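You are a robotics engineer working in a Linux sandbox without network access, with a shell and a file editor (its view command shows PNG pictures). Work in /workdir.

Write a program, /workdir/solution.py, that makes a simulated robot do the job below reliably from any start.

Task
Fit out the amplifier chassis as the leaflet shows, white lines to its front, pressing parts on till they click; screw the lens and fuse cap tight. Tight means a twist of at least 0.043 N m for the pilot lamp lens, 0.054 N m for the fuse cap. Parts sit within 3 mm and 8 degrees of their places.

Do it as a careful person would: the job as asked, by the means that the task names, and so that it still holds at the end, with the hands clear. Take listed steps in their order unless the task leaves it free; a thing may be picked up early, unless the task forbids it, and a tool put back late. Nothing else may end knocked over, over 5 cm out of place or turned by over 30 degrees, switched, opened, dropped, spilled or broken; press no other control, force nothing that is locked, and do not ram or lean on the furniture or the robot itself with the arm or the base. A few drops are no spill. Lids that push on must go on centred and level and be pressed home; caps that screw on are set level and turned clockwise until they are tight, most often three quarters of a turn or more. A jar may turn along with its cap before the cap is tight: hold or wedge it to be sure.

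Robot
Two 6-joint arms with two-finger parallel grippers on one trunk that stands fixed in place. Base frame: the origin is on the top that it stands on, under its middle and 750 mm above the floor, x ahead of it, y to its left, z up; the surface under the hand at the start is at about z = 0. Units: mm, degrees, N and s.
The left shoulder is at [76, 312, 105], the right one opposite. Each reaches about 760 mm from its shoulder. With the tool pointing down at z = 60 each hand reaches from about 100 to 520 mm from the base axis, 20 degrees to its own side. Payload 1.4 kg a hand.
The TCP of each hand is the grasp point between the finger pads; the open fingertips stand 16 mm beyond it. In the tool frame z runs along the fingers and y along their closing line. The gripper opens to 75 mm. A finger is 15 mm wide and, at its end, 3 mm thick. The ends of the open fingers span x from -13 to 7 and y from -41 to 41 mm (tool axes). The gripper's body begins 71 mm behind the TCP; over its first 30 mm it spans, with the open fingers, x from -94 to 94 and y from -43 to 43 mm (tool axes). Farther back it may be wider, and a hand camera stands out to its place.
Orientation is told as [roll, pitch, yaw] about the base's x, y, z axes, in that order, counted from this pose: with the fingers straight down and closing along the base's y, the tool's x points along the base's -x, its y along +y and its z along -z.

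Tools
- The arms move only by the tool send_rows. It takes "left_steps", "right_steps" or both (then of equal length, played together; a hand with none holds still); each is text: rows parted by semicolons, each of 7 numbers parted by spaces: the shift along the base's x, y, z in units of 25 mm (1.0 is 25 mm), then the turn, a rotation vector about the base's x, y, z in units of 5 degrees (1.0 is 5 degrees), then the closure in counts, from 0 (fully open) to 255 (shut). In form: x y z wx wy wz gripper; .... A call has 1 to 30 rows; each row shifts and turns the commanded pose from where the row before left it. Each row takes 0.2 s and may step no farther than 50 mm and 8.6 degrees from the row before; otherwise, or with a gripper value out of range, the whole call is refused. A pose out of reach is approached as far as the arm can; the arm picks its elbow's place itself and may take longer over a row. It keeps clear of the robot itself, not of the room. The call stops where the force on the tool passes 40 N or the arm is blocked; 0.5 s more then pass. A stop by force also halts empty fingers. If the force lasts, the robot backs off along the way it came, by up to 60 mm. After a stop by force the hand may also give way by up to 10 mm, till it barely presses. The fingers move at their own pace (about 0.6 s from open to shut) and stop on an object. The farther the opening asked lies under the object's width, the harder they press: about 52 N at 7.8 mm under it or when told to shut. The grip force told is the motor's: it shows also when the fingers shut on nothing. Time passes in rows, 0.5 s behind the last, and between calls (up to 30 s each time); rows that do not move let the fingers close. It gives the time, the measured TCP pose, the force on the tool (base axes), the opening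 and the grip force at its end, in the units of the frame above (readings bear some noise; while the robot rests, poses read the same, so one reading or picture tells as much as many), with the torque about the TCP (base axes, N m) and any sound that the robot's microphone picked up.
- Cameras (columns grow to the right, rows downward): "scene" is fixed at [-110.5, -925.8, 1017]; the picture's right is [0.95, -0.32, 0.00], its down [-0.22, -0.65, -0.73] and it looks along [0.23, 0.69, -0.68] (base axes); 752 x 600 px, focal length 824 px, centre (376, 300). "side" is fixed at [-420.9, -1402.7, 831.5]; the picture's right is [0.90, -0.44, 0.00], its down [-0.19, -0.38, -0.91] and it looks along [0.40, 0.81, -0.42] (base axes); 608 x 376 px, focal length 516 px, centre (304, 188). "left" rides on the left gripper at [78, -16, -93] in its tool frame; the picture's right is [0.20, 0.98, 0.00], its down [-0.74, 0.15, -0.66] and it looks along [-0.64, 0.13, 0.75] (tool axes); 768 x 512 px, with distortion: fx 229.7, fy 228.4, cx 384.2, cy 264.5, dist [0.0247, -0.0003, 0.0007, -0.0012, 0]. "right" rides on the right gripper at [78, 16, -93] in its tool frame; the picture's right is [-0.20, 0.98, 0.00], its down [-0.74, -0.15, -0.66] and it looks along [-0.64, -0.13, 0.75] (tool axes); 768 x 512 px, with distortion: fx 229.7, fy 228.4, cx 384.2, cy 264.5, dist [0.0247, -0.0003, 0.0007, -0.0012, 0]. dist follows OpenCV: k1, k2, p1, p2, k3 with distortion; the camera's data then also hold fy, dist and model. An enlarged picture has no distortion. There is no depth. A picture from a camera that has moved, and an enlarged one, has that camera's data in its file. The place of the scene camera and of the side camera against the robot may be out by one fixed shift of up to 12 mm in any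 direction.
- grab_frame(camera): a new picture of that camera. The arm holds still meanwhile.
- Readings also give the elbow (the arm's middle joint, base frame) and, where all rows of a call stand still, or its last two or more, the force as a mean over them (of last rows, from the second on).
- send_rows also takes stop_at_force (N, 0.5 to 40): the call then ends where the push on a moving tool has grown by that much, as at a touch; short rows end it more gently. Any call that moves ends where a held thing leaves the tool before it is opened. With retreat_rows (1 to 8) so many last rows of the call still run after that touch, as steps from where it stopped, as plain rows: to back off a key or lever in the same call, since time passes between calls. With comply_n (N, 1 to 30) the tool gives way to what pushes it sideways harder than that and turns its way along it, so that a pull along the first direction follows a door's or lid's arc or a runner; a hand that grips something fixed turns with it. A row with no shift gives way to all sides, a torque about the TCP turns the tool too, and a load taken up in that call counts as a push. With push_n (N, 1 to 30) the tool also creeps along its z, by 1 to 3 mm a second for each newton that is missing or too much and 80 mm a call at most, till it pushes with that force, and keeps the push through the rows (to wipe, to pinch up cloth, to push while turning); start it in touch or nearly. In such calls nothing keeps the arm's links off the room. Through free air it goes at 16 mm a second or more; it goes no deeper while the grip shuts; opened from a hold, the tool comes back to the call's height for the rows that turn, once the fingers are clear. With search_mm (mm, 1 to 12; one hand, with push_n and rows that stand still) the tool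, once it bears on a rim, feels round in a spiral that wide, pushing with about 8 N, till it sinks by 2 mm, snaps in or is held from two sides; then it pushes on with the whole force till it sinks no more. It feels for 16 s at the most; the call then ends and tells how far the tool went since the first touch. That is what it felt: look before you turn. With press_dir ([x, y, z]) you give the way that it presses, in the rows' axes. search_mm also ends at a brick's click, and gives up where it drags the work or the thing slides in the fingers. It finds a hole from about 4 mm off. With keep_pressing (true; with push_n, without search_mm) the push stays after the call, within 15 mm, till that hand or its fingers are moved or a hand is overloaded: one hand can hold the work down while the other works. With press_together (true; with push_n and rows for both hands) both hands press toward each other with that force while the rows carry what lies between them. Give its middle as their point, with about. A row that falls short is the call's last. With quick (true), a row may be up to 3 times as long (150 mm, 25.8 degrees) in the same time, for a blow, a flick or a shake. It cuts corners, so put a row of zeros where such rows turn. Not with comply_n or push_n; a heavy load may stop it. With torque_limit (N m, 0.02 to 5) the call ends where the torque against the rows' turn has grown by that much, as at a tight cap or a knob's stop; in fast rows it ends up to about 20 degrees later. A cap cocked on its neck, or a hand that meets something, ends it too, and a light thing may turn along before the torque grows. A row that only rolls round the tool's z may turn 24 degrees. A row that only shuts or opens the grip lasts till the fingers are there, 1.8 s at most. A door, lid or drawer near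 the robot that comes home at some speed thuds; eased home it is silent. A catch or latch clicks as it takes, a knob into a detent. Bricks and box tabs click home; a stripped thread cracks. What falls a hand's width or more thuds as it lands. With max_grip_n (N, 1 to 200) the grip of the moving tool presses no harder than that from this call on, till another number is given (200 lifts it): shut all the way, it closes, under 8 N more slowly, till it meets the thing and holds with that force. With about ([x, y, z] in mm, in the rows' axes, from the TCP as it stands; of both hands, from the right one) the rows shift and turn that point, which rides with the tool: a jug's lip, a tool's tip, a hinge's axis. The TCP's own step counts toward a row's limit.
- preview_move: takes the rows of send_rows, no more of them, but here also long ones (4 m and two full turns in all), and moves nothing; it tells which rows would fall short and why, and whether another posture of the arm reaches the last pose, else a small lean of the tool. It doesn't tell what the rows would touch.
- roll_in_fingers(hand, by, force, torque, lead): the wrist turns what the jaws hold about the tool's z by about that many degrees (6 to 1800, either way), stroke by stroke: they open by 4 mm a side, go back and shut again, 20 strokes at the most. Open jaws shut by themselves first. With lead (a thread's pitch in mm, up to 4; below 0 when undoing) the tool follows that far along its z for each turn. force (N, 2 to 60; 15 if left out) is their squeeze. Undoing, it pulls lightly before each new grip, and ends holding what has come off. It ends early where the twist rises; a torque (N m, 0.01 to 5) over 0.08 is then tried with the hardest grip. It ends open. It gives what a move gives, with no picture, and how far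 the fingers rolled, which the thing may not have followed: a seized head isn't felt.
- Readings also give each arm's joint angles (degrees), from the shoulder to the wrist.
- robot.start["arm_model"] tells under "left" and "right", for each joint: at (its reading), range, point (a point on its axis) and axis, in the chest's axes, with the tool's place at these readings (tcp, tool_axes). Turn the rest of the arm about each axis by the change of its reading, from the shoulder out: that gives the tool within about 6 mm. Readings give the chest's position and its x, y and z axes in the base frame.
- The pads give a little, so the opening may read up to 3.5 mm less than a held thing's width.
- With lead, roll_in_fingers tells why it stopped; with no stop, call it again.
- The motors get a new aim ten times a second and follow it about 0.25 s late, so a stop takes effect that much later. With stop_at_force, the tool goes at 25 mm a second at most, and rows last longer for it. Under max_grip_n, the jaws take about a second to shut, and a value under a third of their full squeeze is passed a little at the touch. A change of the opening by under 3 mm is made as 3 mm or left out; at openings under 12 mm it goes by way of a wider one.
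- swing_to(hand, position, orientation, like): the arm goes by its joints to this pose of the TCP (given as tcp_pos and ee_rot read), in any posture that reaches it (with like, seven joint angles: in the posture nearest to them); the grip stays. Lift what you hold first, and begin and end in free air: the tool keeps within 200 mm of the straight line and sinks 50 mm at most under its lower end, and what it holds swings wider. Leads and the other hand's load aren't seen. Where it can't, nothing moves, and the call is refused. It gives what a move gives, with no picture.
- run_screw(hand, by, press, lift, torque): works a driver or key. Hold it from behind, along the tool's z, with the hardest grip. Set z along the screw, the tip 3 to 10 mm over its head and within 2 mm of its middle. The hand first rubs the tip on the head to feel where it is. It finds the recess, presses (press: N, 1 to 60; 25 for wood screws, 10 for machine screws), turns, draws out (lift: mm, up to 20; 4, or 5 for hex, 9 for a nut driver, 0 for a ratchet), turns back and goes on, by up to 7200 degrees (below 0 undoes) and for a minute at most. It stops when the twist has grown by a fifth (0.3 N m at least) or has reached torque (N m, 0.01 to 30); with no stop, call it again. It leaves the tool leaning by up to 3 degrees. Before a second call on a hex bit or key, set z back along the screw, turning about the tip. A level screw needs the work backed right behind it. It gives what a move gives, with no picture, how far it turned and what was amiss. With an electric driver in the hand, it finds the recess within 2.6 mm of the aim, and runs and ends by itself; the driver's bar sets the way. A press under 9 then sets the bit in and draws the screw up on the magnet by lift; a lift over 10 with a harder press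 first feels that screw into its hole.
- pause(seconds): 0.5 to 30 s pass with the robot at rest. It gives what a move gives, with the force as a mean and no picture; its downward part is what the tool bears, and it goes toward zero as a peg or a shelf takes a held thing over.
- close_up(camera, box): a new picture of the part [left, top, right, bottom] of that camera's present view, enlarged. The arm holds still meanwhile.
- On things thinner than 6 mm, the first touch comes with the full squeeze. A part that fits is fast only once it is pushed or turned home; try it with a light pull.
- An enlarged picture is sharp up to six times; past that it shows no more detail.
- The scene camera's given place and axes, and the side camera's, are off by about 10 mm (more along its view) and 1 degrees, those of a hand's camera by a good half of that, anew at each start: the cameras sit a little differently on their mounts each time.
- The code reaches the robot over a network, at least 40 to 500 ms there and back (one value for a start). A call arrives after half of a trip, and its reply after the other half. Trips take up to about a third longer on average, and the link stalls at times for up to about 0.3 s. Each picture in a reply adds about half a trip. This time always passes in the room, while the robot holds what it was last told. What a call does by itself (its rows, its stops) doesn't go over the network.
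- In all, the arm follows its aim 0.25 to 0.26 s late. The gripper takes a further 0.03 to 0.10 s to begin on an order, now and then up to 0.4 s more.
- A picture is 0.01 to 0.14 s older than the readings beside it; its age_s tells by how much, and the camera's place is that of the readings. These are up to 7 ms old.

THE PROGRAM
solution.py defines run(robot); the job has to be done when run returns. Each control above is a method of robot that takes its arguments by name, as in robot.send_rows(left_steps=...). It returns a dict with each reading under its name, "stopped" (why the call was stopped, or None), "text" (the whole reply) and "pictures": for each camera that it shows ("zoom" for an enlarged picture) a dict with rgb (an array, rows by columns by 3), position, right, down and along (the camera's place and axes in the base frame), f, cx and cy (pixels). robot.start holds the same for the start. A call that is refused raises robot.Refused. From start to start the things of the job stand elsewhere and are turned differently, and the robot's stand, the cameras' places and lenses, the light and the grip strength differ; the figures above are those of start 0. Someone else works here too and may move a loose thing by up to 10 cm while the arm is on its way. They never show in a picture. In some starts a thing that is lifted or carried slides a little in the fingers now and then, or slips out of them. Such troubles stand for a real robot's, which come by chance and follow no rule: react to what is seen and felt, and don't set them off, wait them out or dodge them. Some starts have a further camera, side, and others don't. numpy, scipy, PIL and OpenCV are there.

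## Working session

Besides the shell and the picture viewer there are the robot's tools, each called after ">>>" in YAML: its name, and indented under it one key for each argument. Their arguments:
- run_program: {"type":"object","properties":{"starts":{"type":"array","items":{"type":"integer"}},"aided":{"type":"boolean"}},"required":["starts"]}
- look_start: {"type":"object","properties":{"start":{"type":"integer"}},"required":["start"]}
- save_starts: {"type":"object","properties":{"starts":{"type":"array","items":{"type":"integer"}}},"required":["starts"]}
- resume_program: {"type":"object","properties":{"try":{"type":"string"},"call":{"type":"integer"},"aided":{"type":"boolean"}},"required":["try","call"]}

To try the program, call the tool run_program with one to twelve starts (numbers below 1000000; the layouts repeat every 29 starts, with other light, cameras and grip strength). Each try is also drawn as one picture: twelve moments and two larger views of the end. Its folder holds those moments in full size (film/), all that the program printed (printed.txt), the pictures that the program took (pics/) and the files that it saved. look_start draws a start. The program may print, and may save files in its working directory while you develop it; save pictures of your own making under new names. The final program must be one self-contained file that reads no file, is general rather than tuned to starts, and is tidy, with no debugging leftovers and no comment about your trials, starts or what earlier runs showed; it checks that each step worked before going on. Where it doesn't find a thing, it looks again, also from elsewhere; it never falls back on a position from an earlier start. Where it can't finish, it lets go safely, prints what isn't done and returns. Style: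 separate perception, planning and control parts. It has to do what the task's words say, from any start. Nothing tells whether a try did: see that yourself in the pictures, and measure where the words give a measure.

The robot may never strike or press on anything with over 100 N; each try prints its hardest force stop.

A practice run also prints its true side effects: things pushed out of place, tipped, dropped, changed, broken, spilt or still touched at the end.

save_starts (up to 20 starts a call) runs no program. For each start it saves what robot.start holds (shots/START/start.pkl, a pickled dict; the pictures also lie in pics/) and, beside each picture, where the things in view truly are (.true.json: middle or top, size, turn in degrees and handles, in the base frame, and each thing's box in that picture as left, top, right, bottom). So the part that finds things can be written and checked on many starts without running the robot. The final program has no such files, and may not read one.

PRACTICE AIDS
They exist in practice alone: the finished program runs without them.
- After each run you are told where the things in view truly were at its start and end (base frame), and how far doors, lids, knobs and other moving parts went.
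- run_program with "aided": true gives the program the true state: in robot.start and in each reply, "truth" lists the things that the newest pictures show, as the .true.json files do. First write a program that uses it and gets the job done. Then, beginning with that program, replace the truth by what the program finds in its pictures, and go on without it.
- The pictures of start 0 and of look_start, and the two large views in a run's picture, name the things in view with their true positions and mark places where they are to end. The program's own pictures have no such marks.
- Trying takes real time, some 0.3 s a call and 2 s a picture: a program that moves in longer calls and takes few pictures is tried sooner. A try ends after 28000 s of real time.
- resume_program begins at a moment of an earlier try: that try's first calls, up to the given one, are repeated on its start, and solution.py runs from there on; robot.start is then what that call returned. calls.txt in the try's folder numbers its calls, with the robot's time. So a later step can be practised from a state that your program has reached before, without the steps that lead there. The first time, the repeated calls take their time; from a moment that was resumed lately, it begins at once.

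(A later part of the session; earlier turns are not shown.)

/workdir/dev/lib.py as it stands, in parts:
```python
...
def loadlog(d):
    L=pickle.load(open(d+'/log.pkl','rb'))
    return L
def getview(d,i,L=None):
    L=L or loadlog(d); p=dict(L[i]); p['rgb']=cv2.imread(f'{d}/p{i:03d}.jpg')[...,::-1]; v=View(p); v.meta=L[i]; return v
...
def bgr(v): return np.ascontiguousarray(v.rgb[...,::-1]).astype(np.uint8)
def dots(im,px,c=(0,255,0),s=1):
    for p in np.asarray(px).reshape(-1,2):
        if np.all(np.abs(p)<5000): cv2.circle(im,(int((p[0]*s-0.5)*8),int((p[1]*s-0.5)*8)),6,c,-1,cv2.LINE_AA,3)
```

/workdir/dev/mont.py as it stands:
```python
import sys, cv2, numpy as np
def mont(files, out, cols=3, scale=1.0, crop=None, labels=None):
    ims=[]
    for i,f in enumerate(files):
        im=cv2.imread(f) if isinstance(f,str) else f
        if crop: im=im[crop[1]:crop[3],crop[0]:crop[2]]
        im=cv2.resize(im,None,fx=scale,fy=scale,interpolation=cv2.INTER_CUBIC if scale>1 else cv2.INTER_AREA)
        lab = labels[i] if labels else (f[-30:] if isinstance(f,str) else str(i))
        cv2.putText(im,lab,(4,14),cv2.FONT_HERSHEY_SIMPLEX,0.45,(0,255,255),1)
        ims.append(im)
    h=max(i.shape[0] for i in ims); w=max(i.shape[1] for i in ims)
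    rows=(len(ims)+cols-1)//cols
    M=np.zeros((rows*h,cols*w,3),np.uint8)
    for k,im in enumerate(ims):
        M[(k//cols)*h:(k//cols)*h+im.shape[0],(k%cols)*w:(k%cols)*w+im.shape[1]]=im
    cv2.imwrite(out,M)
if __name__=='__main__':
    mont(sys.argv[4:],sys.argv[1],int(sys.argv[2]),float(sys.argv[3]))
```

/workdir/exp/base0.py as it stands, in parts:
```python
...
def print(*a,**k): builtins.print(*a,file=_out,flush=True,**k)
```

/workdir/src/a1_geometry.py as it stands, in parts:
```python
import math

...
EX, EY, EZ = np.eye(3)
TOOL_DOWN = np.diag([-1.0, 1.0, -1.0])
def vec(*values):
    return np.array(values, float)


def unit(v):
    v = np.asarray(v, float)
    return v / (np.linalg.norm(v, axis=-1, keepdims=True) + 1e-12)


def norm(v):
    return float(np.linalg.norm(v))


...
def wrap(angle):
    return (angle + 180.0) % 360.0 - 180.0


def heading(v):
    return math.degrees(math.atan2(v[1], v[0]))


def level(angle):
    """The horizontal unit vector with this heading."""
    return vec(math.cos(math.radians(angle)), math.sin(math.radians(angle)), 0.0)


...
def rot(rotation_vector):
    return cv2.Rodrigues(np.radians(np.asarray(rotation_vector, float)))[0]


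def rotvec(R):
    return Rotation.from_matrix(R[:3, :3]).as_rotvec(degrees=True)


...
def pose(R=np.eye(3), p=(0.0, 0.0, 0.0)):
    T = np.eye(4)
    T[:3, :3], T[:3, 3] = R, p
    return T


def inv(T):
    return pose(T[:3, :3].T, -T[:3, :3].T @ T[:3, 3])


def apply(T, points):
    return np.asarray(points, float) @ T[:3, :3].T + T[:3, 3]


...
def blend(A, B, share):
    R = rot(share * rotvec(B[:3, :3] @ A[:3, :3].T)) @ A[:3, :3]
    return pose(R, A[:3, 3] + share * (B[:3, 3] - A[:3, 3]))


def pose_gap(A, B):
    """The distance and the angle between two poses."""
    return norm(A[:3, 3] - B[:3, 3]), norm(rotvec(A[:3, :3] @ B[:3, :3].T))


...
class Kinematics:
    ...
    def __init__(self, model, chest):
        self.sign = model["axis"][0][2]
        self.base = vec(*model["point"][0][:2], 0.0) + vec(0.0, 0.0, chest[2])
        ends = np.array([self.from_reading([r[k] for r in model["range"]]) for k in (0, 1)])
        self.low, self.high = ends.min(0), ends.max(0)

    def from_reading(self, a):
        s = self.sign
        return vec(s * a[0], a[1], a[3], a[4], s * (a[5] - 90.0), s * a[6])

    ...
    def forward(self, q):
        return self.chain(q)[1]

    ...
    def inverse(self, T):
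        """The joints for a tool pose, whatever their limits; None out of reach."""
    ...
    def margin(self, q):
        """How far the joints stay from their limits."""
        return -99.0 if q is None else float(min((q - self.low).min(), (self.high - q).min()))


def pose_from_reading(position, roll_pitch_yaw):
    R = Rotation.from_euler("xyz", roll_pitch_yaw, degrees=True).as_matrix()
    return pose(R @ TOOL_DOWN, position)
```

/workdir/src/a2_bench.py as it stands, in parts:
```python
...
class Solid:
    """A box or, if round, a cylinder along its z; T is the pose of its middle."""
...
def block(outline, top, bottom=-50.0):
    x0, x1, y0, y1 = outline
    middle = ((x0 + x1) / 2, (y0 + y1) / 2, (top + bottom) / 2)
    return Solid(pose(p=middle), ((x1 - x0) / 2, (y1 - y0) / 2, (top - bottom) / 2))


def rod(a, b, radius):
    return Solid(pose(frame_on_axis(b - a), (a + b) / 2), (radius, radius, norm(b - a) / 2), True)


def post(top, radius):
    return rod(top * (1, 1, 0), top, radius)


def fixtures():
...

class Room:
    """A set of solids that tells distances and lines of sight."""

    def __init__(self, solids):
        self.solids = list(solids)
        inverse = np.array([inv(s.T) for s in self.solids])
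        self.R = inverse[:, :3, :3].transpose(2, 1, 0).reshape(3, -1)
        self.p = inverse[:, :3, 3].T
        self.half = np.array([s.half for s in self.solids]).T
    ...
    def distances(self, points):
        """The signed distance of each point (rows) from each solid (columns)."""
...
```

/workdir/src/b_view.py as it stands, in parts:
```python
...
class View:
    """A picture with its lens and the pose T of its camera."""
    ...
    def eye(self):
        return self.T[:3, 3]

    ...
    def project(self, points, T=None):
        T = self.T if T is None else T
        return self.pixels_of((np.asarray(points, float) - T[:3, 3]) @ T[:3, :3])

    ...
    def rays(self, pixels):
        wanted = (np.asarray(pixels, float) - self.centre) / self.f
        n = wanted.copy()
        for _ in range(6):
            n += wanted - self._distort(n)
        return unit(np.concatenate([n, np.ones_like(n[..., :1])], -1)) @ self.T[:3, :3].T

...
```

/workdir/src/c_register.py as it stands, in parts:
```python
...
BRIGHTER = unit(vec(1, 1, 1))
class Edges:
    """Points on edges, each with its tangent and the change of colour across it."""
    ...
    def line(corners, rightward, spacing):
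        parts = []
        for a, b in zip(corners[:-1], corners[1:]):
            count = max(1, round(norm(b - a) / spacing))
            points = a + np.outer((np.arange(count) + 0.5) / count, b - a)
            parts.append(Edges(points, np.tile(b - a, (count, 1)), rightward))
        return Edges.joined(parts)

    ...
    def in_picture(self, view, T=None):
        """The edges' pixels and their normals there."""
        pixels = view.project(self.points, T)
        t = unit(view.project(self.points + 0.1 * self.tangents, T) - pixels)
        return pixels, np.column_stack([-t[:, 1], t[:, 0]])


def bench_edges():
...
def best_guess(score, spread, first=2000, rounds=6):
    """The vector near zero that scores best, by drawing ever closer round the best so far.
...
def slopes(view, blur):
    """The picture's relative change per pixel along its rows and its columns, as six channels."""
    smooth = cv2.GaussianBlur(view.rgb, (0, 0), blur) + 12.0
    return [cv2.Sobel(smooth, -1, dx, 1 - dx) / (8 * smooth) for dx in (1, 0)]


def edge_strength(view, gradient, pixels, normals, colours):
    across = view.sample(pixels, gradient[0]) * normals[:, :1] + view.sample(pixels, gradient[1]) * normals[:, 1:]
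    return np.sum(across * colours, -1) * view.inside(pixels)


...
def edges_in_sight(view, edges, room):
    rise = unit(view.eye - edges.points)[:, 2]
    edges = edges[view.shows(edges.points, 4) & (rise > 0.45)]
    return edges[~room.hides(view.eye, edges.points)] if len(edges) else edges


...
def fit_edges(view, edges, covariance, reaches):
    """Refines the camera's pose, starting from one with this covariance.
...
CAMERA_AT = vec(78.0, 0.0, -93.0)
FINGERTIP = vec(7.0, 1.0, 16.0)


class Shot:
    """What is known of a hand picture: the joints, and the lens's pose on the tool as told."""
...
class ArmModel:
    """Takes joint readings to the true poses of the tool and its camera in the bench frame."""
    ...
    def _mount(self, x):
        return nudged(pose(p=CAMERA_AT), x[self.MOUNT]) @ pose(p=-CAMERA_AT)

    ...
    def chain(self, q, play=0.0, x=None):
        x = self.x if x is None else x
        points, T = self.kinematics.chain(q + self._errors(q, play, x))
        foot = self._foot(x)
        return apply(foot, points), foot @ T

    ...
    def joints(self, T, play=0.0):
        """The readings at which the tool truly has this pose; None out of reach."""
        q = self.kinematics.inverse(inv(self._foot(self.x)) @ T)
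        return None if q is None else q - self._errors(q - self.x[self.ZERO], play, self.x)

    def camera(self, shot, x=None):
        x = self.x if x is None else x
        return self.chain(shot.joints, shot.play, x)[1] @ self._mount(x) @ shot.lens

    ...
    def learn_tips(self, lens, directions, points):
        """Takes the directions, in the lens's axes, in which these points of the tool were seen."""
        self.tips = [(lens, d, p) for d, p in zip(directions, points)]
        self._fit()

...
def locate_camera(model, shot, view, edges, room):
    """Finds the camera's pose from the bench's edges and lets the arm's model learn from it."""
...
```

```bash
cd /workdir; cat > dev/t12.py <<'E'
exec(open('/workdir/dev/lib.py').read())
st=pickle.load(open('shots/0/start.pkl','rb'))
E=bench_edges(); room=Room(fixtures())
def shot_of(v,K,prev):
    T=v.meta['T']; q=K.inverse(T); lens=inv(T)@v.T
    v.past_fingers=lens[:3,:3].T@vec(1,0,0.62)
    return Shot(q,np.tanh((q[0]-prev[0])/0.5) if prev is not None else 0,lens)
for s in (0,6):
    d=f'runs/007_start{s}'
    K=Kinematics(st['arm_model']['left'],[0,0,105]); M=ArmModel(K,vec(259,125,0)); L=loadlog(d); prev=None
    for i in range(2,45):
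        v=getview(d,i,L); sh=shot_of(v,K,prev); prev=sh.joints; locate_camera(M,sh,v,E,room)
    print(M.x[19:],np.sqrt(np.diag(M.covariance))[19:])
    d=f'runs/006_start{s}'; L=loadlog(d)
    for i in (33,37):
        v=getview(d,i,L); lens=inv(v.meta['T'])@v.T; v.T=M._mount(M.x)@lens
        g=v.smooth.mean(2); lab,n=ndimage.label(ndimage.binary_opening(g<62,iterations=1)); gap=v.meta['gap']/2
        for sg in (1,-1):
            u=v.project(vec(0,sg*(gap+1),5)).astype(int); k=lab[u[1]+15,u[0]+sg*22]
            ys,xs=np.where(lab==k); j=np.argmin(ys); ap=vec(xs[ys<=ys[j]+1].mean()+.5,ys[j]); r=v.rays(ap)
            print(s,i,sg,ap,'on x=7',v.eye+r*(7-v.eye[0])/r[0],'on z=16',v.eye+r*(16-v.eye[2])/r[2])
            if s==0 and i==33:
                for dy in (2,4,8,14,22,32,45,60):
                    row=lab[ys[j]+dy]==k; c=int(ap[0]); xx=np.where(row)[0]; xx=xx[abs(xx-c)<70]
                    a,b=vec(xx.min(),ys[j]+dy+.5),vec(xx.max()+1,ys[j]+dy+.5)
                    if sg<0: a,b=b,a
                    ra,rb=v.rays(a),v.rays(b)
                    print('   in',v.eye+ra*(sg*gap-v.eye[1])/ra[1],'out',v.eye+rb*(7-v.eye[0])/rb[0], a-ap,b-ap)
E
python3 dev/t12.py
```

```text
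[-2.07  3.25  0.25  0.11 -0.24 -0.15] [0.14 1.19 0.43 0.02 0.03 0.57]
0 33 1 [369.26 308.  ] on x=7 [ 7.   -0.97 13.92] on z=16 [ 5.64 -0.75 16.  ]
   in [-296.17   37.55  471.02] out [ 7.    2.18 14.06] [-11.26   2.5 ] [16.74  2.5 ]
   in [-310.51   37.55  488.52] out [ 7.    3.7  13.86] [-13.26   4.5 ] [24.74  4.5 ]
   in [-324.82   37.55  502.05] out [ 7.    7.11 13.57] [-15.26   8.5 ] [42.74  8.5 ]
   in [-321.79   37.55  486.87] out [ 7.   10.32 12.57] [-15.26  14.5 ] [59.74 14.5 ]
   in [-361.61   37.55  527.96] out [ 7.   12.11 10.53] [-20.26  22.5 ] [69.74 22.5 ]
   in [-645.83   37.55  890.91] out [ 7.   11.92  7.38] [-39.26  32.5 ] [69.74 32.5 ]
   in [-516.53   37.55  686.16] out [ 7.   11.68  3.46] [-34.26  45.5 ] [69.74 45.5 ]
   in [-562.76   37.55  709.02] out [ 7.   11.42 -0.84] [-38.26  60.5 ] [69.74 60.5 ]
0 33 -1 [156. 267.] on x=7 [  7.   -39.75  15.14] on z=16 [  6.45 -39.96  16.  ]
   in [ 10.17 -37.55   9.73] out [  7.   -40.51  14.01] [5.  2.5] [-6.   2.5]
   in [  8.1  -37.55  12.52] out [  7.   -40.66  13.27] [9.  4.5] [-8.   4.5]
   in [  6.39 -37.55  13.97] out [  7.   -40.98  11.81] [11.   8.5] [-12.    8.5]
   in [  5.14 -37.55  13.96] out [  7.   -41.28   9.72] [11.  14.5] [-17.   14.5]
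   in [  3.44 -37.55  13.95] out [  7.   -41.87   6.95] [11.  22.5] [-25.   22.5]
   in [  1.28 -37.55  13.94] out [  7.   -42.43   3.68] [11.  32.5] [-34.   32.5]
   in [ -1.6  -37.55  13.92] out [  7.   -43.03  -0.33] [11.  45.5] [-45.   45.5]
   in [ -3.93 -37.55  12.34] out [  7.   -43.85  -4.75] [ 9.  60.5] [-59.   60.5]
0 37 1 [369.84 308.  ] on x=7 [ 7.   -1.36 13.67] on z=16 [ 5.48 -1.11 16.  ]
0 37 -1 [263.19 286.  ] on x=7 [  7.   -21.06  14.67] on z=16 [  6.14 -21.16  16.  ]
[ 0.99  4.43  3.51  0.62 -0.51 -0.07] [0.13 1.22 0.37 0.03 0.03 0.57]
6 33 1 [617.5 347. ] on x=7 [ 7.   51.12 21.63] on z=16 [10.64 48.   16.  ]
6 33 -1 [148. 286.] on x=7 [  7.   -38.61  13.66] on z=16 [  5.37 -39.25  16.  ]
6 37 1 [471.12 340.  ] on x=7 [ 7.   20.36 15.24] on z=16 [ 6.48 20.58 16.  ]
6 37 -1 [255.19 304.  ] on x=7 [  7.   -19.84  14.36] on z=16 [  5.86 -20.    16.  ]
```

```bash
cd /workdir; python3 - <<'E'
import pickle
for s in range(0,29,3):
    st=pickle.load(open(f'shots/{s}/start.pkl','rb')); print(s,st['left_tcp_pos'],st['left_ee_rot'],st['right_tcp_pos'],st['right_ee_rot'],st['chest position'],st['arm_model']['left']['point'][0])
print(st['arm_model']['left']['range'])
E
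head -20 runs/008_start6/calls.txt | cut -c1-250; python3 dev/mont.py v/m1.png 3 0.68 shots/{3,7,9,11,14,21}/pics/000_scene.png
```

```text
0 [256.8, 482.3, 119.2] [0.6, -0.4, 0.0] [395.9, -297.1, 122.1] [0.2, 2.1, 0.0] [0.1, 0.1, 105.1] [60.0, 300.0, -40.9]
3 [84.9, 641.5, 128.6] [0.3, 0.4, 0.2] [397.8, -297.0, 119.9] [0.2, 1.6, -0.1] [-0.1, -0.0, 104.9] [60.0, 300.0, -40.9]
6 [169.4, 537.5, 122.1] [0.8, 0.2, 0.0] [397.7, -297.4, 120.5] [0.2, 1.7, 0.7] [0.0, 0.0, 105.3] [60.0, 300.0, -40.9]
9 [395.4, 297.0, 136.8] [-0.2, 1.8, -0.1] [397.9, -297.0, 120.1] [0.1, 1.7, 0.0] [-0.0, -0.2, 104.9] [60.0, 300.0, -40.9]
12 [178.2, 534.0, 129.6] [0.7, 0.2, 0.1] [398.0, -297.6, 120.9] [0.1, 1.6, -0.1] [0.1, 0.0, 105.1] [60.0, 300.0, -40.9]
15 [397.8, 297.2, 117.0] [-0.2, 1.2, 0.0] [397.0, -297.2, 123.7] [0.3, 1.8, 0.1] [-0.1, -0.1, 104.8] [60.0, 300.0, -40.9]
18 [201.9, 518.1, 147.0] [0.8, -0.3, 0.3] [398.2, -297.1, 119.5] [0.2, 1.6, 0.0] [-0.0, 0.1, 105.0] [60.0, 300.0, -40.9]
21 [184.3, 531.6, 135.6] [0.8, 0.1, 0.2] [398.2, -296.8, 131.6] [0.2, -0.7, 0.1] [0.1, -0.1, 105.1] [60.0, 300.0, -40.9]
24 [244.4, 489.4, 146.8] [0.3, -0.4, 0.3] [397.1, -296.9, 121.1] [0.2, 1.8, 0.0] [-0.0, 0.1, 105.1] [60.0, 300.0, -40.9]
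27 [305.7, 297.7, 127.1] [0.0, 1.0, 0.1] [397.6, -297.4, 121.1] [0.0, 1.8, -0.2] [-0.0, -0.1, 105.1] [60.0, 300.0, -40.9]
[[-148.0, 173.0], [-88.0, 118.0], [0.0, 0.0], [2.0, 175.0], [-88.0, 88.0], [2.0, 178.0], [-118.0, 118.0]]
1 0.9 s send_rows
2 3.0 s send_rows
3 5.5 s send_rows
4 6.4 s send_rows
5 6.6 s close_up
6 6.9 s close_up
7 8.3 s send_rows
8 9.2 s send_rows
9 10.1 s send_rows
10 11.2 s send_rows
11 11.4 s close_up
12 11.7 s close_up
13 13.1 s send_rows
14 16.2 s send_rows
15 17.1 s send_rows
16 18.0 s send_rows
17 18.9 s send_rows
18 19.1 s close_up
19 19.4 s close_up
20 20.8 s send_rows
```

View /workdir/v/m1.png

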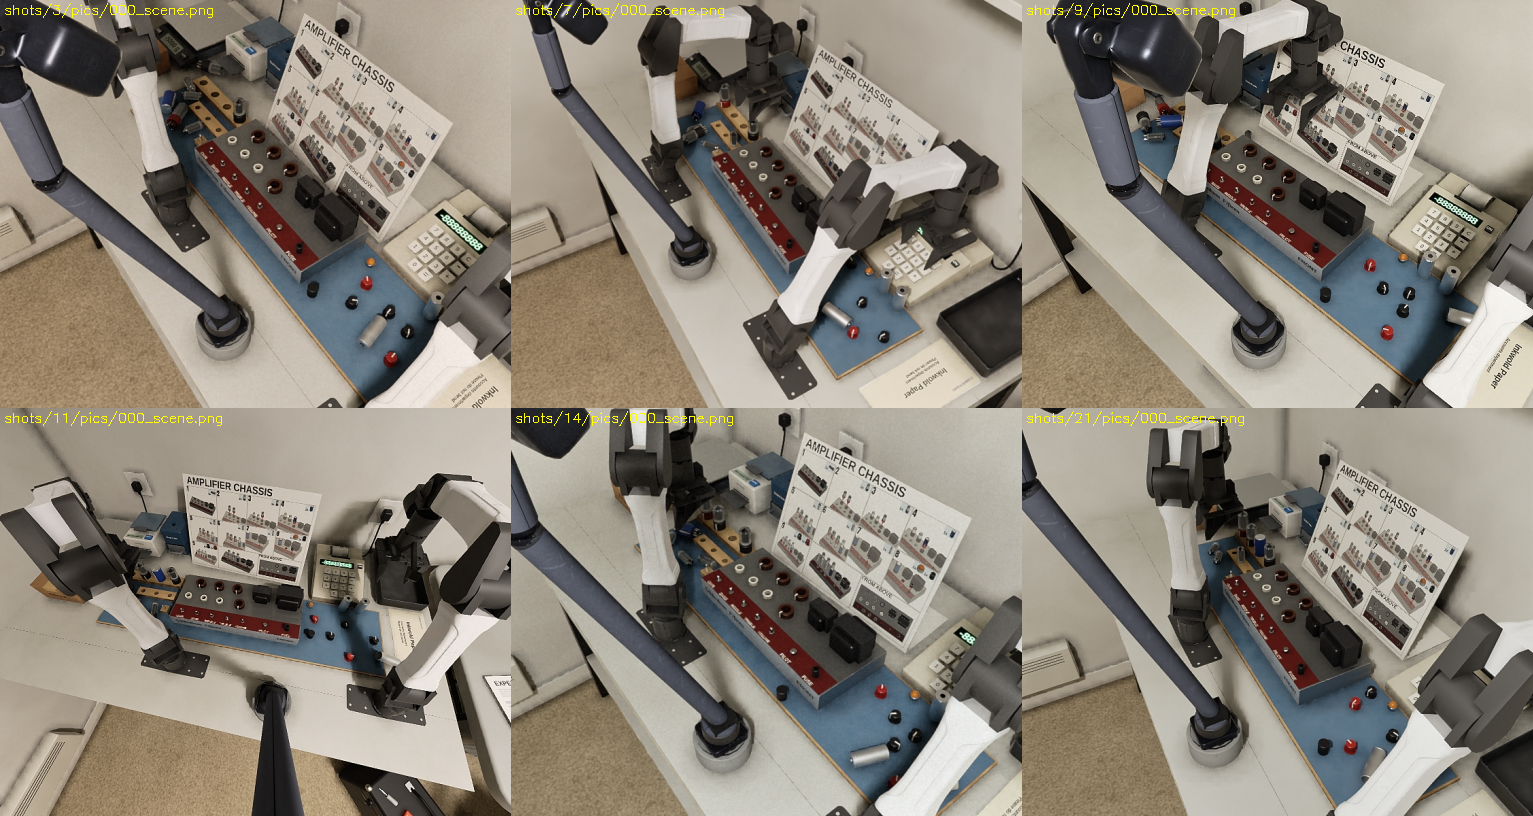

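```bash
cd /workdir; python3 - <<'E'
s=open('/workdir/src/c_register.py').read()
s=s.replace("FINGERTIP = vec(7.0, 1.0, 16.0)\n","""FINGERTIP = vec(7.0, 1.8, 15.0)
FINGER_OUTLINE = np.array([(-4, 0, 12.4), (-1.6, 0, 13.9), (6, 0, 14), (7.3, 0.6, 14.3), FINGERTIP, (7, 3, 14),
                           (7, 3.5, 11.8), (7, 4.4, 7), (7, 5.5, -0.3), (7, 6.3, -4.7)])
""")
s=s.replace('''    def camera(self, shot, x=None):''','''    def lens(self, shot):
        """The true pose of a picture's lens in the tool frame."""
        return self._mount(self.x) @ shot.lens

    def camera(self, shot, x=None):''')
s+='''

def locate_fingertips(model, views, gap):
    """Finds the open fingers' outlines in pictures that share one lens, and lets the model learn from them."""
    view, shot = views[0], views[0].shot
    gradients = [slopes(v, 1.2) for v in views]
    for reach in (70, 5):
        T, directions, points = model.lens(shot), [], []
        for side in (1, -1):
            outline = (FINGER_OUTLINE + EY * gap / 2) * (1, side, 1)
            edges = Edges.line(outline[::-side], BRIGHTER, 0.7)
            pixels, normals = edges.in_picture(view, T)

            def score(shifts):
                strength = [edge_strength(view, g, pixels + shifts[:, None], normals, edges.colours) for g in gradients]
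                return np.tanh(np.array(strength) / 0.1).mean((0, 2))

            steps = np.arange(-reach, reach + 1, 2.0)
            shifts = np.stack(np.meshgrid(steps, steps), -1).reshape(-1, 2)
            rough = shifts[np.argmax(score(shifts))]
            fine, fit = best_guess(lambda s: score(rough + s), 1.5 * np.eye(2), 200, 2)
            if fit < 0.25:
                return False
            points.append(outline[4])
            directions.append(view.rays(view.project(outline[4], T) + rough + fine) @ view.T[:3, :3])
        model.learn_tips(shot.lens, directions, points)
    return True
'''
open('/workdir/src/c_register.py','w').write(s)
s=open('/workdir/src/a2_bench.py').read()
s=s.replace('''class Room:''','''def furniture():
    return [block((135, 400, -900, 900), 125.0), block((165, 400, -220, 260), 330.0), block((-200, 400, 480, 900), 130.0),
            block((330, 500, -900, 900), 900.0)]


class Room:''')
open('/workdir/src/a2_bench.py','w').write(s)
E
cat > src/f_paths.py <<'E'


# ======================================================================================
# Planning: the arm's shape, clear paths and places to look from
# ======================================================================================

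OPEN = 75.0


@functools.lru_cache(maxsize=None)
def hand_balls(gap, side):
    """Balls (x, y, z, radius in the tool frame) that fill the fingers, the gripper and its camera."""
    balls = []
    for z in (14.5, 10, 4, -3, -11, -20, -30, -41, -53):
        r = np.interp(z, (-55, -30, -10, 0, 7, 16), (22, 13, 8, 5.5, 4.4, 3)) / 2
        far = np.interp(z, (-50, -40, -20, 0, 8, 16), (-95, -68, -44, -24, -13, -8))
        for x in np.linspace(7 - r, far + r, 1 + math.ceil((7 - far - 2 * r) / max(5, 1.6 * r))):
            balls += [(x, s * (gap / 2 + r), z, r) for s in (1, -1)]
    wide = max(45, gap / 2 + 25) - 12
    balls += [(x, y, -77, 12.5) for x in np.linspace(-83, -5, 5) for y in np.linspace(-wide, wide, 6)]
    balls += [(-44, 0, z, 31) for z in (-105, -130, -155, -178)]
    balls += [(-15 + 93 * t, -16 * side * t, -118, 10) for t in np.linspace(0, 1, 7)]
    return np.array(balls + [(88, -16 * side, -103, 20)], float)


class Clearance:
    """How far an arm, with its fingers at a gap and a load (balls in the tool frame), keeps from a room."""

    LEVERS = np.radians(vec(430, 430, 380, 260, 190, 110))

    def __init__(self, model, room, gap, load=None):
        self.model, self.room = model, room
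        self.balls = hand_balls(round(gap), model.kinematics.sign_of_side)
        if load is not None:
            self.balls = np.concatenate([self.balls, load])

    def of_hand(self, T):
        return float((self.room.distances(apply(T, self.balls[:, :3])).min(1) - self.balls[:, 3]).min())

    def of_arm(self, q):
        (shoulder, elbow, wrist, root), T = self.model.chain(q)
        links = np.concatenate([np.linspace(elbow, wrist, 7), [(wrist + root) / 2]])
        hand = apply(T, self.balls[:, :3])
        own = np.hypot(*(hand - shoulder)[:, :2].T) - self.balls[:, 3] - 45
        clear = self.room.distances(np.concatenate([hand, links])).min(1)
        clear -= np.concatenate([self.balls[:, 3], np.full(len(links), 38.0)])
        return float(min(clear.min(), own.min()))

    def travel(self, a, b):
        """About the farthest that any point of the hand goes between two postures."""
        return norm((b - a) * self.LEVERS)


def plan_path(clearance, start, goal, margin=16.0):
    """Postures from start to goal, clear of the room between each and the next; None if none are found.

    Close to either end the path may come as near to things as that end does."""
    ends = [(q, min(clearance.of_arm(q) - 1.0, margin)) for q in (start, goal)]

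    def spare(q):
        wanted = min([margin] + [clear + 0.2 * clearance.travel(q, end) for end, clear in ends])
        return clearance.of_arm(q) - wanted

    def reach(a, b):
        """How much of the way from a to b is free."""
        length, done = clearance.travel(a, b), 0.0
        room = spare(a)
        while done < length:
            ahead = min(length, done + max(7.0, 0.8 * room))
            room = spare(a + (b - a) * ahead / length)
            if room < 0:
                return done / length
            done = ahead
        return 1.0

    if reach(start, goal) == 1.0:
        return [start, goal]
    random = np.random.default_rng(0)
    kinematics = clearance.model.kinematics
    low = np.maximum(np.minimum(start, goal) - (25, 35, 45, 50, 30, 50), kinematics.low + 5)
    high = np.minimum(np.maximum(start, goal) + (25, 12, 20, 20, 30, 50), kinematics.high - 5)
    trees = [[[start]], [[goal]]]
    for attempt in range(500):
        target, tips = random.uniform(low, high), []
        for tree in trees[::1 if attempt % 2 else -1]:
            branch = min(tree, key=lambda path: clearance.travel(path[-1], target))
            share = reach(branch[-1], target)
            if share == 0:
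                break
            target = branch[-1] + (target - branch[-1]) * (share if share == 1 else 0.85 * share)
            tree.append(branch + [target])
            tips.append(share)
        if len(tips) == 2 and tips[1] == 1.0:
            return shorten(trees[0][-1] + trees[1][-1][-2::-1], clearance, reach, random)
    return None


def shorten(path, clearance, reach, random):
    """Drops corners of a path and draws the others in, as far as it stays clear."""
    for attempt in range(12):
        i = 1
        while i < len(path) - 1:
            before, corner, after = path[i - 1:i + 2]
            if attempt % 4 == 0 and reach(before, after) == 1.0:
                del path[i]
                continue
            middle = before + (after - before) * random.uniform(0.2, 0.8)
            drawn = corner + (middle - corner) * random.uniform(0.0, 0.7, 6)
            if reach(before, drawn) == 1.0 and reach(drawn, after) == 1.0:
                path[i] = drawn
            i += 1
    return path


def tool_turns(tilts, yaw_step):
    """Orientations of the tool: pointing down or leaning by these angles, at every heading."""
    leans = [rot(level(a) * tilt) for tilt in tilts for a in range(0, 360, 45 if tilt else 360)]
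    return np.array([lean @ rot(EZ * yaw) @ TOOL_DOWN for lean in leans for yaw in range(0, 360, yaw_step)])


LOOKING_TURNS = tool_turns((0, 10, 20, 30, 42), 15)


def viewpoint(clearance, now, eye, target, margin=22.0, heading_wanted=None):
    """A clear posture, close to the present one, with the camera at eye and the target well in its picture."""
    model = clearance.model
    lens = vec(CAMERA_AT[0], -16 * model.kinematics.sign_of_side, CAMERA_AT[2])
    way = unit(target - eye) @ LOOKING_TURNS
    down = np.degrees(np.arctan2(-way[:, 0], way[:, 2]))
    across = np.degrees(np.arcsin(way[:, 1]))
    off_centre = np.hypot((down - 14) / 9, across / 22)
    options = []
    for R, off in zip(LOOKING_TURNS[off_centre < 1], off_centre[off_centre < 1]):
        q = model.joints(pose(R, eye - R @ lens))
        if model.kinematics.margin(q) > 4:
            cost = clearance.travel(now, q) + 80 * off
            if heading_wanted is not None:
                cost += 8 * abs(wrap(heading(-R[:, 0]) - heading_wanted))
            options.append((cost, len(options), q))
    return next((q for _, _, q in sorted(options)[:40] if clearance.of_arm(q) > margin), None)
E
cat > src/h_arm.py <<'E'


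# ======================================================================================
# Control: one arm
# ======================================================================================


class Setback(Exception):
    """A step did not go as it should."""


class Arm:
    BENCH_GUESS = vec(260.0, 120.0, 0.0)

    def __init__(self, robot, name):
        self.robot, self.name = robot, name
        self.kinematics = Kinematics(robot.start["arm_model"][name], robot.start["chest position"])
        self.model = ArmModel(self.kinematics, self.BENCH_GUESS)
        self.closure, self.play, self.q, self.load = 0, 0.0, None, None
        self.take(robot.start)

    def take(self, reply):
        self.reply = reply
        self.read = pose_from_reading(reply[f"{self.name}_tcp_pos"], reply[f"{self.name}_ee_rot"])
        q = self.kinematics.inverse(self.read)
        self._note_swing(self.kinematics.from_reading(reply[f"{self.name}_joint angles"]) if q is None else q)
        self.gap = reply[f"{self.name}_finger_gap"]
        self.force = vec(*reply.get(f"{self.name}_mean force", reply[f"{self.name}_force"]))
        return reply

    def _note_swing(self, q):
        if self.q is not None:
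            self.play = float(np.clip(self.play + (q[0] - self.q[0]) / 0.15, -1, 1))
        self.q = q

    @property
    def tool(self):
        return self.model.tool(self.q, self.play)

    def solids(self):
        """The arm as an obstacle for the other one."""
        (shoulder, elbow, wrist, root), T = self.model.chain(self.q)
        return [post(shoulder + 45 * EZ, 65), rod(shoulder, elbow, 45), rod(elbow, wrist, 45), rod(wrist, root, 45),
                Solid(T @ pose(p=(5, 0, -120)), (105, 62, 60)), Solid(T @ pose(p=(-35, 0, -22)), (45, 50, 38))]

    def _row(self, A, B):
        step = np.concatenate([(B[:3, 3] - A[:3, 3]) / 25.0, rotvec(B[:3, :3] @ A[:3, :3].T) / 5.0])
        return " ".join(f"{v:.4f}" for v in step) + f" {self.closure}"

    def send(self, poses, **options):
        """Sends the steps between these poses, given as the motors read them; gives the last reply."""
        rows = [self._row(A, B) for A, B in zip(poses[:-1], poses[1:])]
        for first in range(0, len(rows), 30):
            self.take(self.robot.send_rows(**{f"{self.name}_steps": "; ".join(rows[first:first + 30])}, **options))
            if self.reply["stopped"]:
                break
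        return self.reply

    def stand(self, rows=1, **options):
        return self.send([self.read] * (rows + 1), **options)

    def follow(self, path, stride=42.0):
        """Goes through a path of postures, slowing down at its corners."""
        poses = [self.kinematics.forward(path[0])]
        for a, b in zip(path[:-1], path[1:]):
            fine = [self.kinematics.forward(q) for q in np.linspace(a, b, 9)]
            gaps = np.array([pose_gap(A, B) for A, B in zip(fine[:-1], fine[1:])]).max(0) * 8
            count = math.ceil(max(gaps[0] / stride, gaps[1] / 8.2, 0.01))
            pace = np.concatenate([[0.35], np.ones(count - 1), [0.45, 0.2]])
            poses += [self.kinematics.forward(a + (b - a) * share) for share in np.cumsum(pace) / pace.sum()]
            self._note_swing(b)
        if self.send(poses)["stopped"]:
            raise Setback(f"the {self.name} arm was stopped: {self.reply['stopped']}")

    def steps_to(self, T, stride, start=None):
        """The read poses along a straight line to a true pose."""
        goal = self.model.joints(T, self.play)
        if goal is None:
            raise Setback(f"a pose is out of the {self.name} arm's reach")
        A, B = self.read if start is None else start, self.kinematics.forward(goal)
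        distance, angle = pose_gap(A, B)
        count = math.ceil(max(distance / stride, angle / min(8.0, stride), 0.01))
        return [blend(A, B, i / count) for i in range(count + 1)]

    def glide(self, T, stride=12.0, **options):
        """Goes straight to a true pose; gives why it was stopped, if it was."""
        return self.send(self.steps_to(T, stride), **options)["stopped"]

    def settle(self, T, within=0.6, tries=4):
        """Corrects what the soft joints leave over; only for use in free air."""
        for _ in range(tries):
            distance, angle = pose_gap(self.tool, T)
            if distance < within and angle < within:
                break
            if self.glide(T, 6.0):
                raise Setback(f"the {self.name} hand met something")

    def set_gap(self, gap, **options):
        self.closure = int(np.clip(round(255 * (1 - gap / OPEN)), 0, 255))
        return self.stand(**options)

    def picture(self, box=None):
        """A picture from the hand's camera, or an enlarged part of it, with the lens's true pose."""
        if box is None:
            reply = self.robot.grab_frame(camera=self.name)
        else:
            reply = self.robot.close_up(camera=self.name, box=[int(round(b)) for b in box])
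        self.take(reply)
        view = View(reply["pictures"]["zoom" if box is not None else self.name])
        view.shot = Shot(self.q, self.play, inv(self.read) @ view.T)
        view.past_fingers = view.shot.lens[:3, :3].T @ vec(1.0, 0.0, 0.62)
        view.T = self.model.camera(view.shot)
        return view
E
sed -i 's/^import math$/import functools\nimport math/; s/        self.sign = model\["axis"\]\[0\]\[2\]/        self.sign = model["axis"][0][2]\n        self.sign_of_side = 1 if model["point"][0][1] > 0 else -1/' src/a1_geometry.py
cat > dev/t13.py <<'E'
exec(open('/workdir/dev/lib.py').read())
st=pickle.load(open('shots/0/start.pkl','rb'))
ims=[]
for s in (0,6,7,18):
  for arm,i in (('left',33),('right',62)):
    d=f'runs/006_start{s}'; L=loadlog(d)
    K=Kinematics(st['arm_model'][arm],[0,0,105]); M=ArmModel(K,vec(259,125,0))
    v=getview(d,i,L); v.shot=Shot(v.meta['q'],0,inv(v.meta['T'])@v.T); t=time.time()
    print(s,arm,locate_fingertips(M,[v],v.meta['gap']),M.x[19:],time.time()-t)
    im=np.clip(bgr(v)*2.0,0,255).astype(np.uint8)
    for side in (1,-1):
        o=(FINGER_OUTLINE+EY*v.meta['gap']/2)*(1,side,1); px=v.project(o,M.lens(v.shot)); c=px[4].astype(int); cr=cv2.resize(im[c[1]-20:c[1]+70,c[0]-60:c[0]+60],None,fx=2,fy=2,interpolation=cv2.INTER_CUBIC); dots(cr,px-(c-(60,20)),s=2); ims.append(cr)
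mont(ims,'v/m1.png',4)
E
python3 dev/t13.py
```

```text
0 left True [-2.18  2.93 -0.37 -0.16 -0.1  -0.05] 0.09764814376831055
0 right True [-11.52  -2.86  26.54  -1.39   0.25   1.99] 0.07791543006896973
6 left True [ 0.9   2.49  1.55 -0.37  0.08  0.31] 0.0673980712890625
6 right True [-13.31   0.16  11.16   2.8   -0.25  -4.96] 0.0688316822052002
7 left True [ 7.56  1.16 -7.16 -0.03  0.12 -0.19] 0.07312703132629395
7 right True [-0.56  1.78  9.98 -2.55  0.25  3.38] 0.07336044311523438
18 left True [ 4.02 -6.04 -5.24  0.31  0.02  0.03] 0.06589818000793457
18 right True [-1.95  1.42 14.86 -2.42  0.33  3.13] 0.07340526580810547
```

View /workdir/v/m1.png

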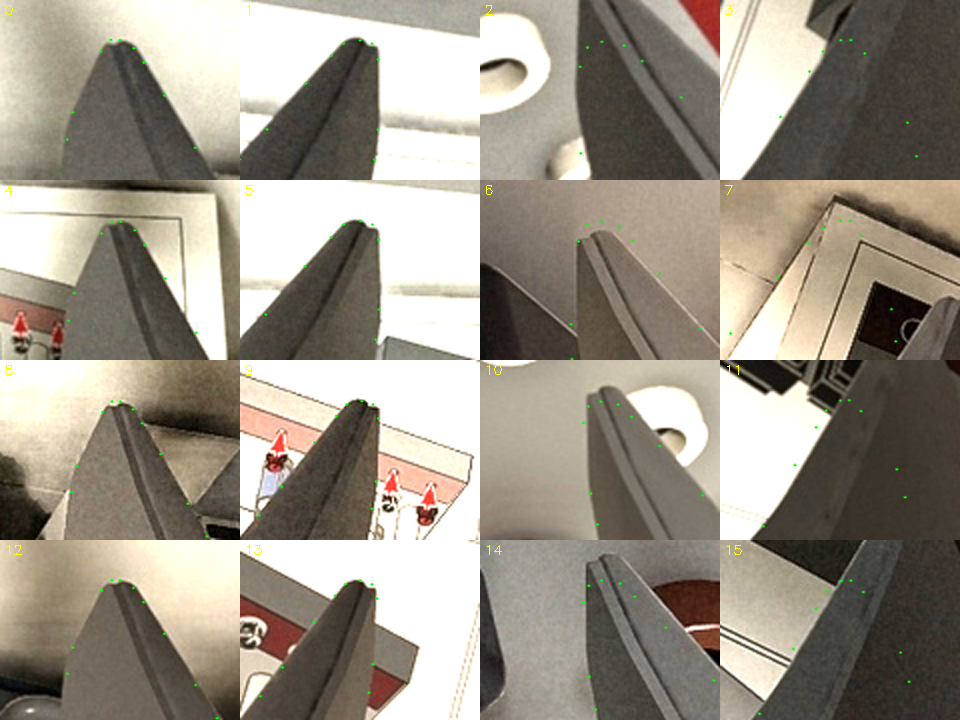

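```bash
cd /workdir; python3 - <<'E'
s=open('/workdir/src/c_register.py').read()
i=s.index('def locate_fingertips')
s=s[:i]+'''def locate_fingertips(model, views, gap):
    """Finds the open fingers' outlines in pictures that share one lens, and lets the model learn from them."""
    view, shot = views[0], views[0].shot
    gradients = [slopes(v, 1.2) for v in views]
    outlines = [(FINGER_OUTLINE + EY * gap / 2) * (1, side, 1) for side in (1, -1)]
    fingers = [Edges.line(outline[::-side], BRIGHTER, 0.7) for outline, side in zip(outlines, (1, -1))]

    def score(edges, T, shifts):
        pixels, normals = edges.in_picture(view, T)
        strength = np.array([edge_strength(view, g, pixels + shifts[:, None], normals, edges.colours) for g in gradients])
        return np.sqrt(np.maximum(np.tanh(strength / 0.08).mean(0), 0) + 0.01).mean(1)

    for reach in (80, 6):
        T, steps = model.lens(shot), np.arange(-reach, reach + 1, 2.0)
        shifts = np.stack(np.meshgrid(steps, steps), -1).reshape(-1, 2)
        maps = [score(edges, T, shifts).reshape(len(steps), -1) for edges in fingers]
        middle = shifts[np.argmax(sum(ndimage.maximum_filter(m, (9, 15)) for m in maps) + 0.1 * sum(maps))]
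        near = np.all(np.abs(shifts - middle) <= (15, 9), 1)
        directions = []
        for edges, outline, fits in zip(fingers, outlines, maps):
            rough = shifts[np.argmax(fits.ravel() * near)]
            fine, fit = best_guess(lambda s: score(edges, T, rough + s), 1.5 * np.eye(2), 200, 2)
            if fit < 0.5:
                return False
            directions.append(view.rays(view.project(outline[4], T) + rough + fine) @ view.T[:3, :3])
        model.learn_tips(shot.lens, directions, [outline[4] for outline in outlines])
    return True
'''
open('/workdir/src/c_register.py','w').write(s)
E
cat > src/i_cell.py <<'E'


# ======================================================================================
# Control: both arms on the bench
# ======================================================================================

TIP_WINDOW = (256, 165, 512, 336)


class Cell:
    """The two arms with what is known of the bench: moves them safely and takes pictures."""

    def __init__(self, robot):
        self.robot = robot
        self.left, self.right = Arm(robot, "left"), Arm(robot, "right")
        self.edges = bench_edges()
        self.parts = []

    def other(self, arm):
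        return self.right if arm is self.left else self.left

    def things(self, without=()):
        solids = fixtures() + furniture()
        return solids + [s for part in self.parts if part not in without for s in part.solids()]

    def clearance(self, arm, gap=None, without=(), load=None):
        room = Room(self.things(without) + self.other(arm).solids())
        return Clearance(arm.model, room, arm.gap if gap is None else gap, arm.load if load is None else load)

    def travel(self, arm, goal, without=(), stride=42.0):
        """Takes the arm to a posture by a clear path."""
        clearance = self.clearance(arm, without=without)
        path = plan_path(clearance, arm.q, goal) or plan_path(clearance, arm.q, goal, 8.0)
        if path is None:
            raise Setback(f"the {arm.name} arm finds no clear path")
        arm.follow(path, stride)

    def rest_posture(self, arm, swing=0.0):
        """Folded up high over the arm's own foot."""
        return vec(swing, 2.0, 76.0, 80.0, 0.0, 0.0)

    def rest(self, arm):
        self.travel(arm, self.rest_posture(arm, 12.0 * arm.kinematics.sign_of_side))

    def aim(self, arm, target, distance, lean=vec(0, 0, 0), heading_wanted=None):
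        """Brings the camera over a target, leaning toward the arm's foot as far as it has to."""
        clearance = self.clearance(arm)
        home = unit((arm.model.chain(arm.q)[0][0] - target) * (1, 1, 0))
        for farther in (1.0, 1.12, 1.3):
            for inward in (0.0, 0.15, 0.3, -0.15, 0.5, 0.75, -0.3, 1.0, 1.4):
                eye = target + farther * distance * unit(EZ + lean + inward * home)
                posture = viewpoint(clearance, arm.q, eye, target, heading_wanted=heading_wanted)
                if posture is not None:
                    return self.travel(arm, posture)
        raise Setback(f"the {arm.name} camera cannot be brought to look there")

    def overview(self, arm):
        """A whole picture, placed by the bench's edges where it shows enough of them."""
        view = arm.picture()
        view.placed = locate_camera(arm.model, view.shot, view, self.edges, Room(self.things()))
        return view

    def enlarged(self, arm, whole, target, zoom):
        """An enlarged picture round a target, placed like the whole one that was just taken."""
        half = vec(whole.width, whole.height) / (2 * zoom)
        middle = np.clip(whole.project(target), half, (whole.width, whole.height) - half)
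        view = arm.picture([*(middle - half), *(middle + half)])
        view.T = whole.T @ inv(whole.shot.lens) @ view.shot.lens
        return view

    def unfold(self):
        """Draws both hands in and up from where they start, before anything is known of the bench."""
        for arm in (self.left, self.right):
            folded = self.rest_posture(arm, arm.q[0])
            folded[5] = arm.q[5]
            arm.follow([arm.q, folded])

    def find_bench(self, arm):
        side = arm.kinematics.sign_of_side
        for swing, shoulder, roll in ((-8, 4, 0), (-25, 8, -20), (-45, 14, -45), (10, 6, 10), (-30, 0, 20), (-55, 20, -30)):
            if side > 0 or swing < -20:
                arm.follow([arm.q, vec(side * swing, shoulder, 76 - shoulder / 2, 82, 0, side * roll)])
                if self.overview(arm).placed:
                    return
        raise Setback("the chassis was not found")
E
cat > exp/base1.py <<'E'

import pickle, time, builtins, traceback
np.set_printoptions(precision=1,suppress=True,linewidth=170)
_out=open('log.txt','w')
def print(*a,**k): builtins.print(*a,file=_out,flush=True,**k)
KEPT=[]
def keep(view,tag='',**more):
    d={k:v for k,v in view.__dict__.items() if k not in('rgb','smooth') and not k.startswith('_')}
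    d.update(more,tag=tag,shot=dict(view.shot.__dict__),jpg=cv2.imencode('.jpg',view.rgb[...,::-1].astype(np.uint8),[cv2.IMWRITE_JPEG_QUALITY,96])[1]); KEPT.append(d)
    return view
def dump(**more):
    pickle.dump(dict(more,views=KEPT),open('data.pkl','wb'))
E
cat > exp/e4.py <<'E'
def run(robot):
    t0=time.time(); cell=Cell(robot); truth={}; tips={'left':[],'right':[]}; views=[]
    def note(r):
        for t in r.get('truth',[]): truth[(t['name'],tuple(t['centre']))]=t
    note(robot.start)
    try:
        cell.unfold()
        plan={'left':[((0,120,59),215,(0,0,0),None),((-20,280,20),245,(0,0,0),70),((0,60,59),215,(0,0.3,0),-100),((-30,180,59),200,(0.2,0,0),-80),
                      ((-40,290,15),235,(0,0,0),None),((-40,410,15),235,(0,0,0),None),((0,510,10),245,(0,-0.2,0),None),((60,430,15),245,(0,0,0),None),((130,460,10),250,(-0.2,-0.1,0),None),((130,300,10),250,(-0.2,0,0),None),((50,290,15),235,(0,0,0),None),
                      ((0,360,15),235,(-0.5,0,0),None),((0,360,15),235,(0,-0.5,0),None),((0,360,15),235,(0,0.5,0),None),((30,0,70),200,(0,0.2,0),None),((-100,0,10),245,(0,0,0),None)],
              'right':[((-20,-170,59),215,(0,0,0),None),((-30,-150,59),215,(0,-0.2,0),130),((-30,-190,40),215,(0,0,0),-20),((-80,-220,10),245,(0,0,0),None),((-60,-310,15),235,(0,0,0),None),((-60,-430,15),235,(0,0,0),None),
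                       ((50,-450,15),235,(0,0,0),None),((50,-370,15),235,(0,0,0),None),((50,-270,15),235,(0,0,0),None),((0,-350,15),235,(-0.5,0,0),None),((0,-350,15),235,(0,0.5,0),None),((0,-350,15),235,(0,-0.5,0),None)]}
        for arm in (cell.left,cell.right):
            cell.find_bench(arm); print(arm.name,'found',arm.model.x[13:16])
            for i,(p,d,lean,h) in enumerate(plan[arm.name]):
                p=vec(*p); t=time.time()
                try: cell.aim(arm,p,d,vec(*lean),h)
                except Setback as e: print(i,e); continue
                T0=arm.model.camera(Shot(arm.q,arm.play,pose(p=CAMERA_AT))); v=cell.overview(arm); note(arm.reply)
                z=cell.enlarged(arm,v,p,2); note(arm.reply); views.append((arm,v,z,p))
                print(i,p,v.eye,arm.q,v.placed,getattr(v,'count',0),round(getattr(v,'share',0),2),round(time.time()-t,1),arm.reply['t'])
                if i<6: tips[arm.name].append(keep(arm.picture(TIP_WINDOW),'tips',arm=arm.name))
                if i==5: print('tips',locate_fingertips(arm.model,tips[arm.name],arm.gap))
            print(arm.model.x); cell.rest(arm)
    except Exception: print(traceback.format_exc()); builtins.print('EXC')
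    room=Room(cell.things())
    for arm,v,z,p in views:
        v.T=arm.model.camera(v.shot); seen=edges_in_sight(v,cell.edges,room)
        if len(seen)>20: fit_edges(v,seen,4*ArmModel.SCATTER,(2,2))
        z.T=v.T@inv(v.shot.lens)@z.shot.lens
        keep(v,'whole',arm=arm.name,target=p); keep(z,'zoom',arm=arm.name,target=p)
    dump(truth=list(truth.values()),x={a.name:a.model.x for a in (cell.left,cell.right)}); builtins.print('wall',round(time.time()-t0))
E
cat src/*.py exp/base1.py exp/e4.py > solution.py; python3 - <<'E'
exec(open('/workdir/dev/lib.py').read())
st=pickle.load(open('shots/0/start.pkl','rb'))
class R: start=st
c=Cell(R)
print(c.left.kinematics.forward(c.rest_posture(c.left))); print(c.left.kinematics.forward(vec(-8,4,74,82,0,0)))
arm=c.left; arm.q=c.rest_posture(arm); c.right.q=arm.q
def trav(arm,goal):
    t=time.time(); p=plan_path(c.clearance(arm),arm.q,goal); print(goal,len(p),round(time.time()-t,2)); arm.q=goal
c.travel=trav
for p,d,lean,h in [((0,120,59),215,(0,0,0),None),((-20,280,20),245,(0,0,0),70),((0,60,59),215,(0,0.3,0),-100),((130,460,10),250,(-0.2,-0.1,0),None),((0,360,15),235,(0,0.5,0),None),((-100,0,10),245,(0,0,0),None)]:
    t=time.time(); c.aim(arm,vec(*p),d,vec(*lean),h); print(time.time()-t)
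E
```

```text
[[ -0.93   0.     0.37 365.61]
 [  0.     1.     0.   300.  ]
 [ -0.37   0.    -0.93 239.28]
 [  0.     0.     0.     1.  ]]
[[ -0.93   0.14   0.34 363.45]
 [  0.13   0.99  -0.05 257.35]
 [ -0.34   0.    -0.94 237.22]
 [  0.     0.     0.     1.  ]]
[-39.31   5.7   90.56  81.67 -19.9   36.05] 3 0.08
0.09168291091918945
[ 52.48   6.5   93.9   82.32  19.82 -22.04] 4 0.26
0.2725684642791748
[-44.39  -7.65  98.53  79.12   0.11  60.6 ] 2 0.02
0.03039383888244629
[21.99  9.05 92.19 60.24 -7.68 98.24] 4 0.27
0.28507113456726074
[ 37.49   5.56  92.92  80.2    9.91 112.37] 3 0.09
0.10377383232116699
[-25.39  -8.76 109.37  82.78   9.41 -55.11] 2 0.01
0.02895212173461914
```

```bash
cd /workdir; python3 - <<'E'
exec(open('/workdir/dev/lib.py').read())
st=pickle.load(open('shots/0/start.pkl','rb'))
K=Kinematics(st['arm_model']['left'],[0,0,105])
for q in ((0,-22,104,80,0,0),(0,-20,102,83,0,0),(0,-30,110,80,0,0),(0,-12,96,83,0,0),(0,-5,88,83,0,0),(0,3,80,82,0,0)):
    T=K.forward(vec(*q)); print(q,T[:3,3],apply(T,CAMERA_AT),K.chain(vec(*q))[0][1:3].ravel())
E
python3 - <<'E'
s=open('/workdir/src/i_cell.py').read()
s=s.replace("vec(swing, 2.0, 76.0, 80.0, 0.0, 0.0)","vec(swing, -28.0, 108.0, 80.0, 0.0, 0.0)")
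s=s.replace("((-8, 4, 0), (-25, 8, -20), (-45, 14, -45), (10, 6, 10), (-30, 0, 20), (-55, 20, -30))","((-8, -20, 0), (-28, -15, -25), (-50, -3, -50), (10, -18, 10), (-35, -12, 20), (-58, 3, -30))")
s=s.replace("            if side > 0 or swing < -20:\n                arm.follow([arm.q, vec(side * swing, shoulder, 76 - shoulder / 2, 82, 0, side * roll)])\n                if self.overview(arm).placed:\n                    return","            if side > 0 or swing < -40:\n                arm.follow([arm.q, vec(side * swing, shoulder, 82 - shoulder, 83, 0, side * roll)])\n                if self.overview(arm).placed:\n                    return")
open('/workdir/src/i_cell.py','w').write(s)
E
cat src/*.py exp/base1.py exp/e4.py > solution.py
```

```text
(0, -22, 104, 80, 0, 0) [247.78 300.   201.15] [144.86 300.   265.5 ] [-18.9  300.   349.78 215.37 300.   443.29]
(0, -20, 102, 83, 0, 0) [243.67 300.   203.09] [144.25 300.   272.73] [-10.29 300.   353.08 223.97 300.   446.59]
(0, -30, 110, 80, 0, 0) [219.7 300.  194.4] [114.6  300.   255.12] [-52.   300.   333.63 178.86 300.   435.26]
(0, -12, 96, 83, 0, 0) [273.68 300.   204.47] [176.76 300.   277.54] [ 25.11 300.   363.23 262.5  300.   448.51]
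(0, -5, 88, 83, 0, 0) [308.29 300.   213.6 ] [210.11 300.   284.96] [ 56.99 300.   368.   292.85 300.   457.4 ]
(0, 3, 80, 82, 0, 0) [349.37 300.   214.55] [249.96 300.   284.19] [ 93.82 300.   368.64 329.68 300.   458.05]
```

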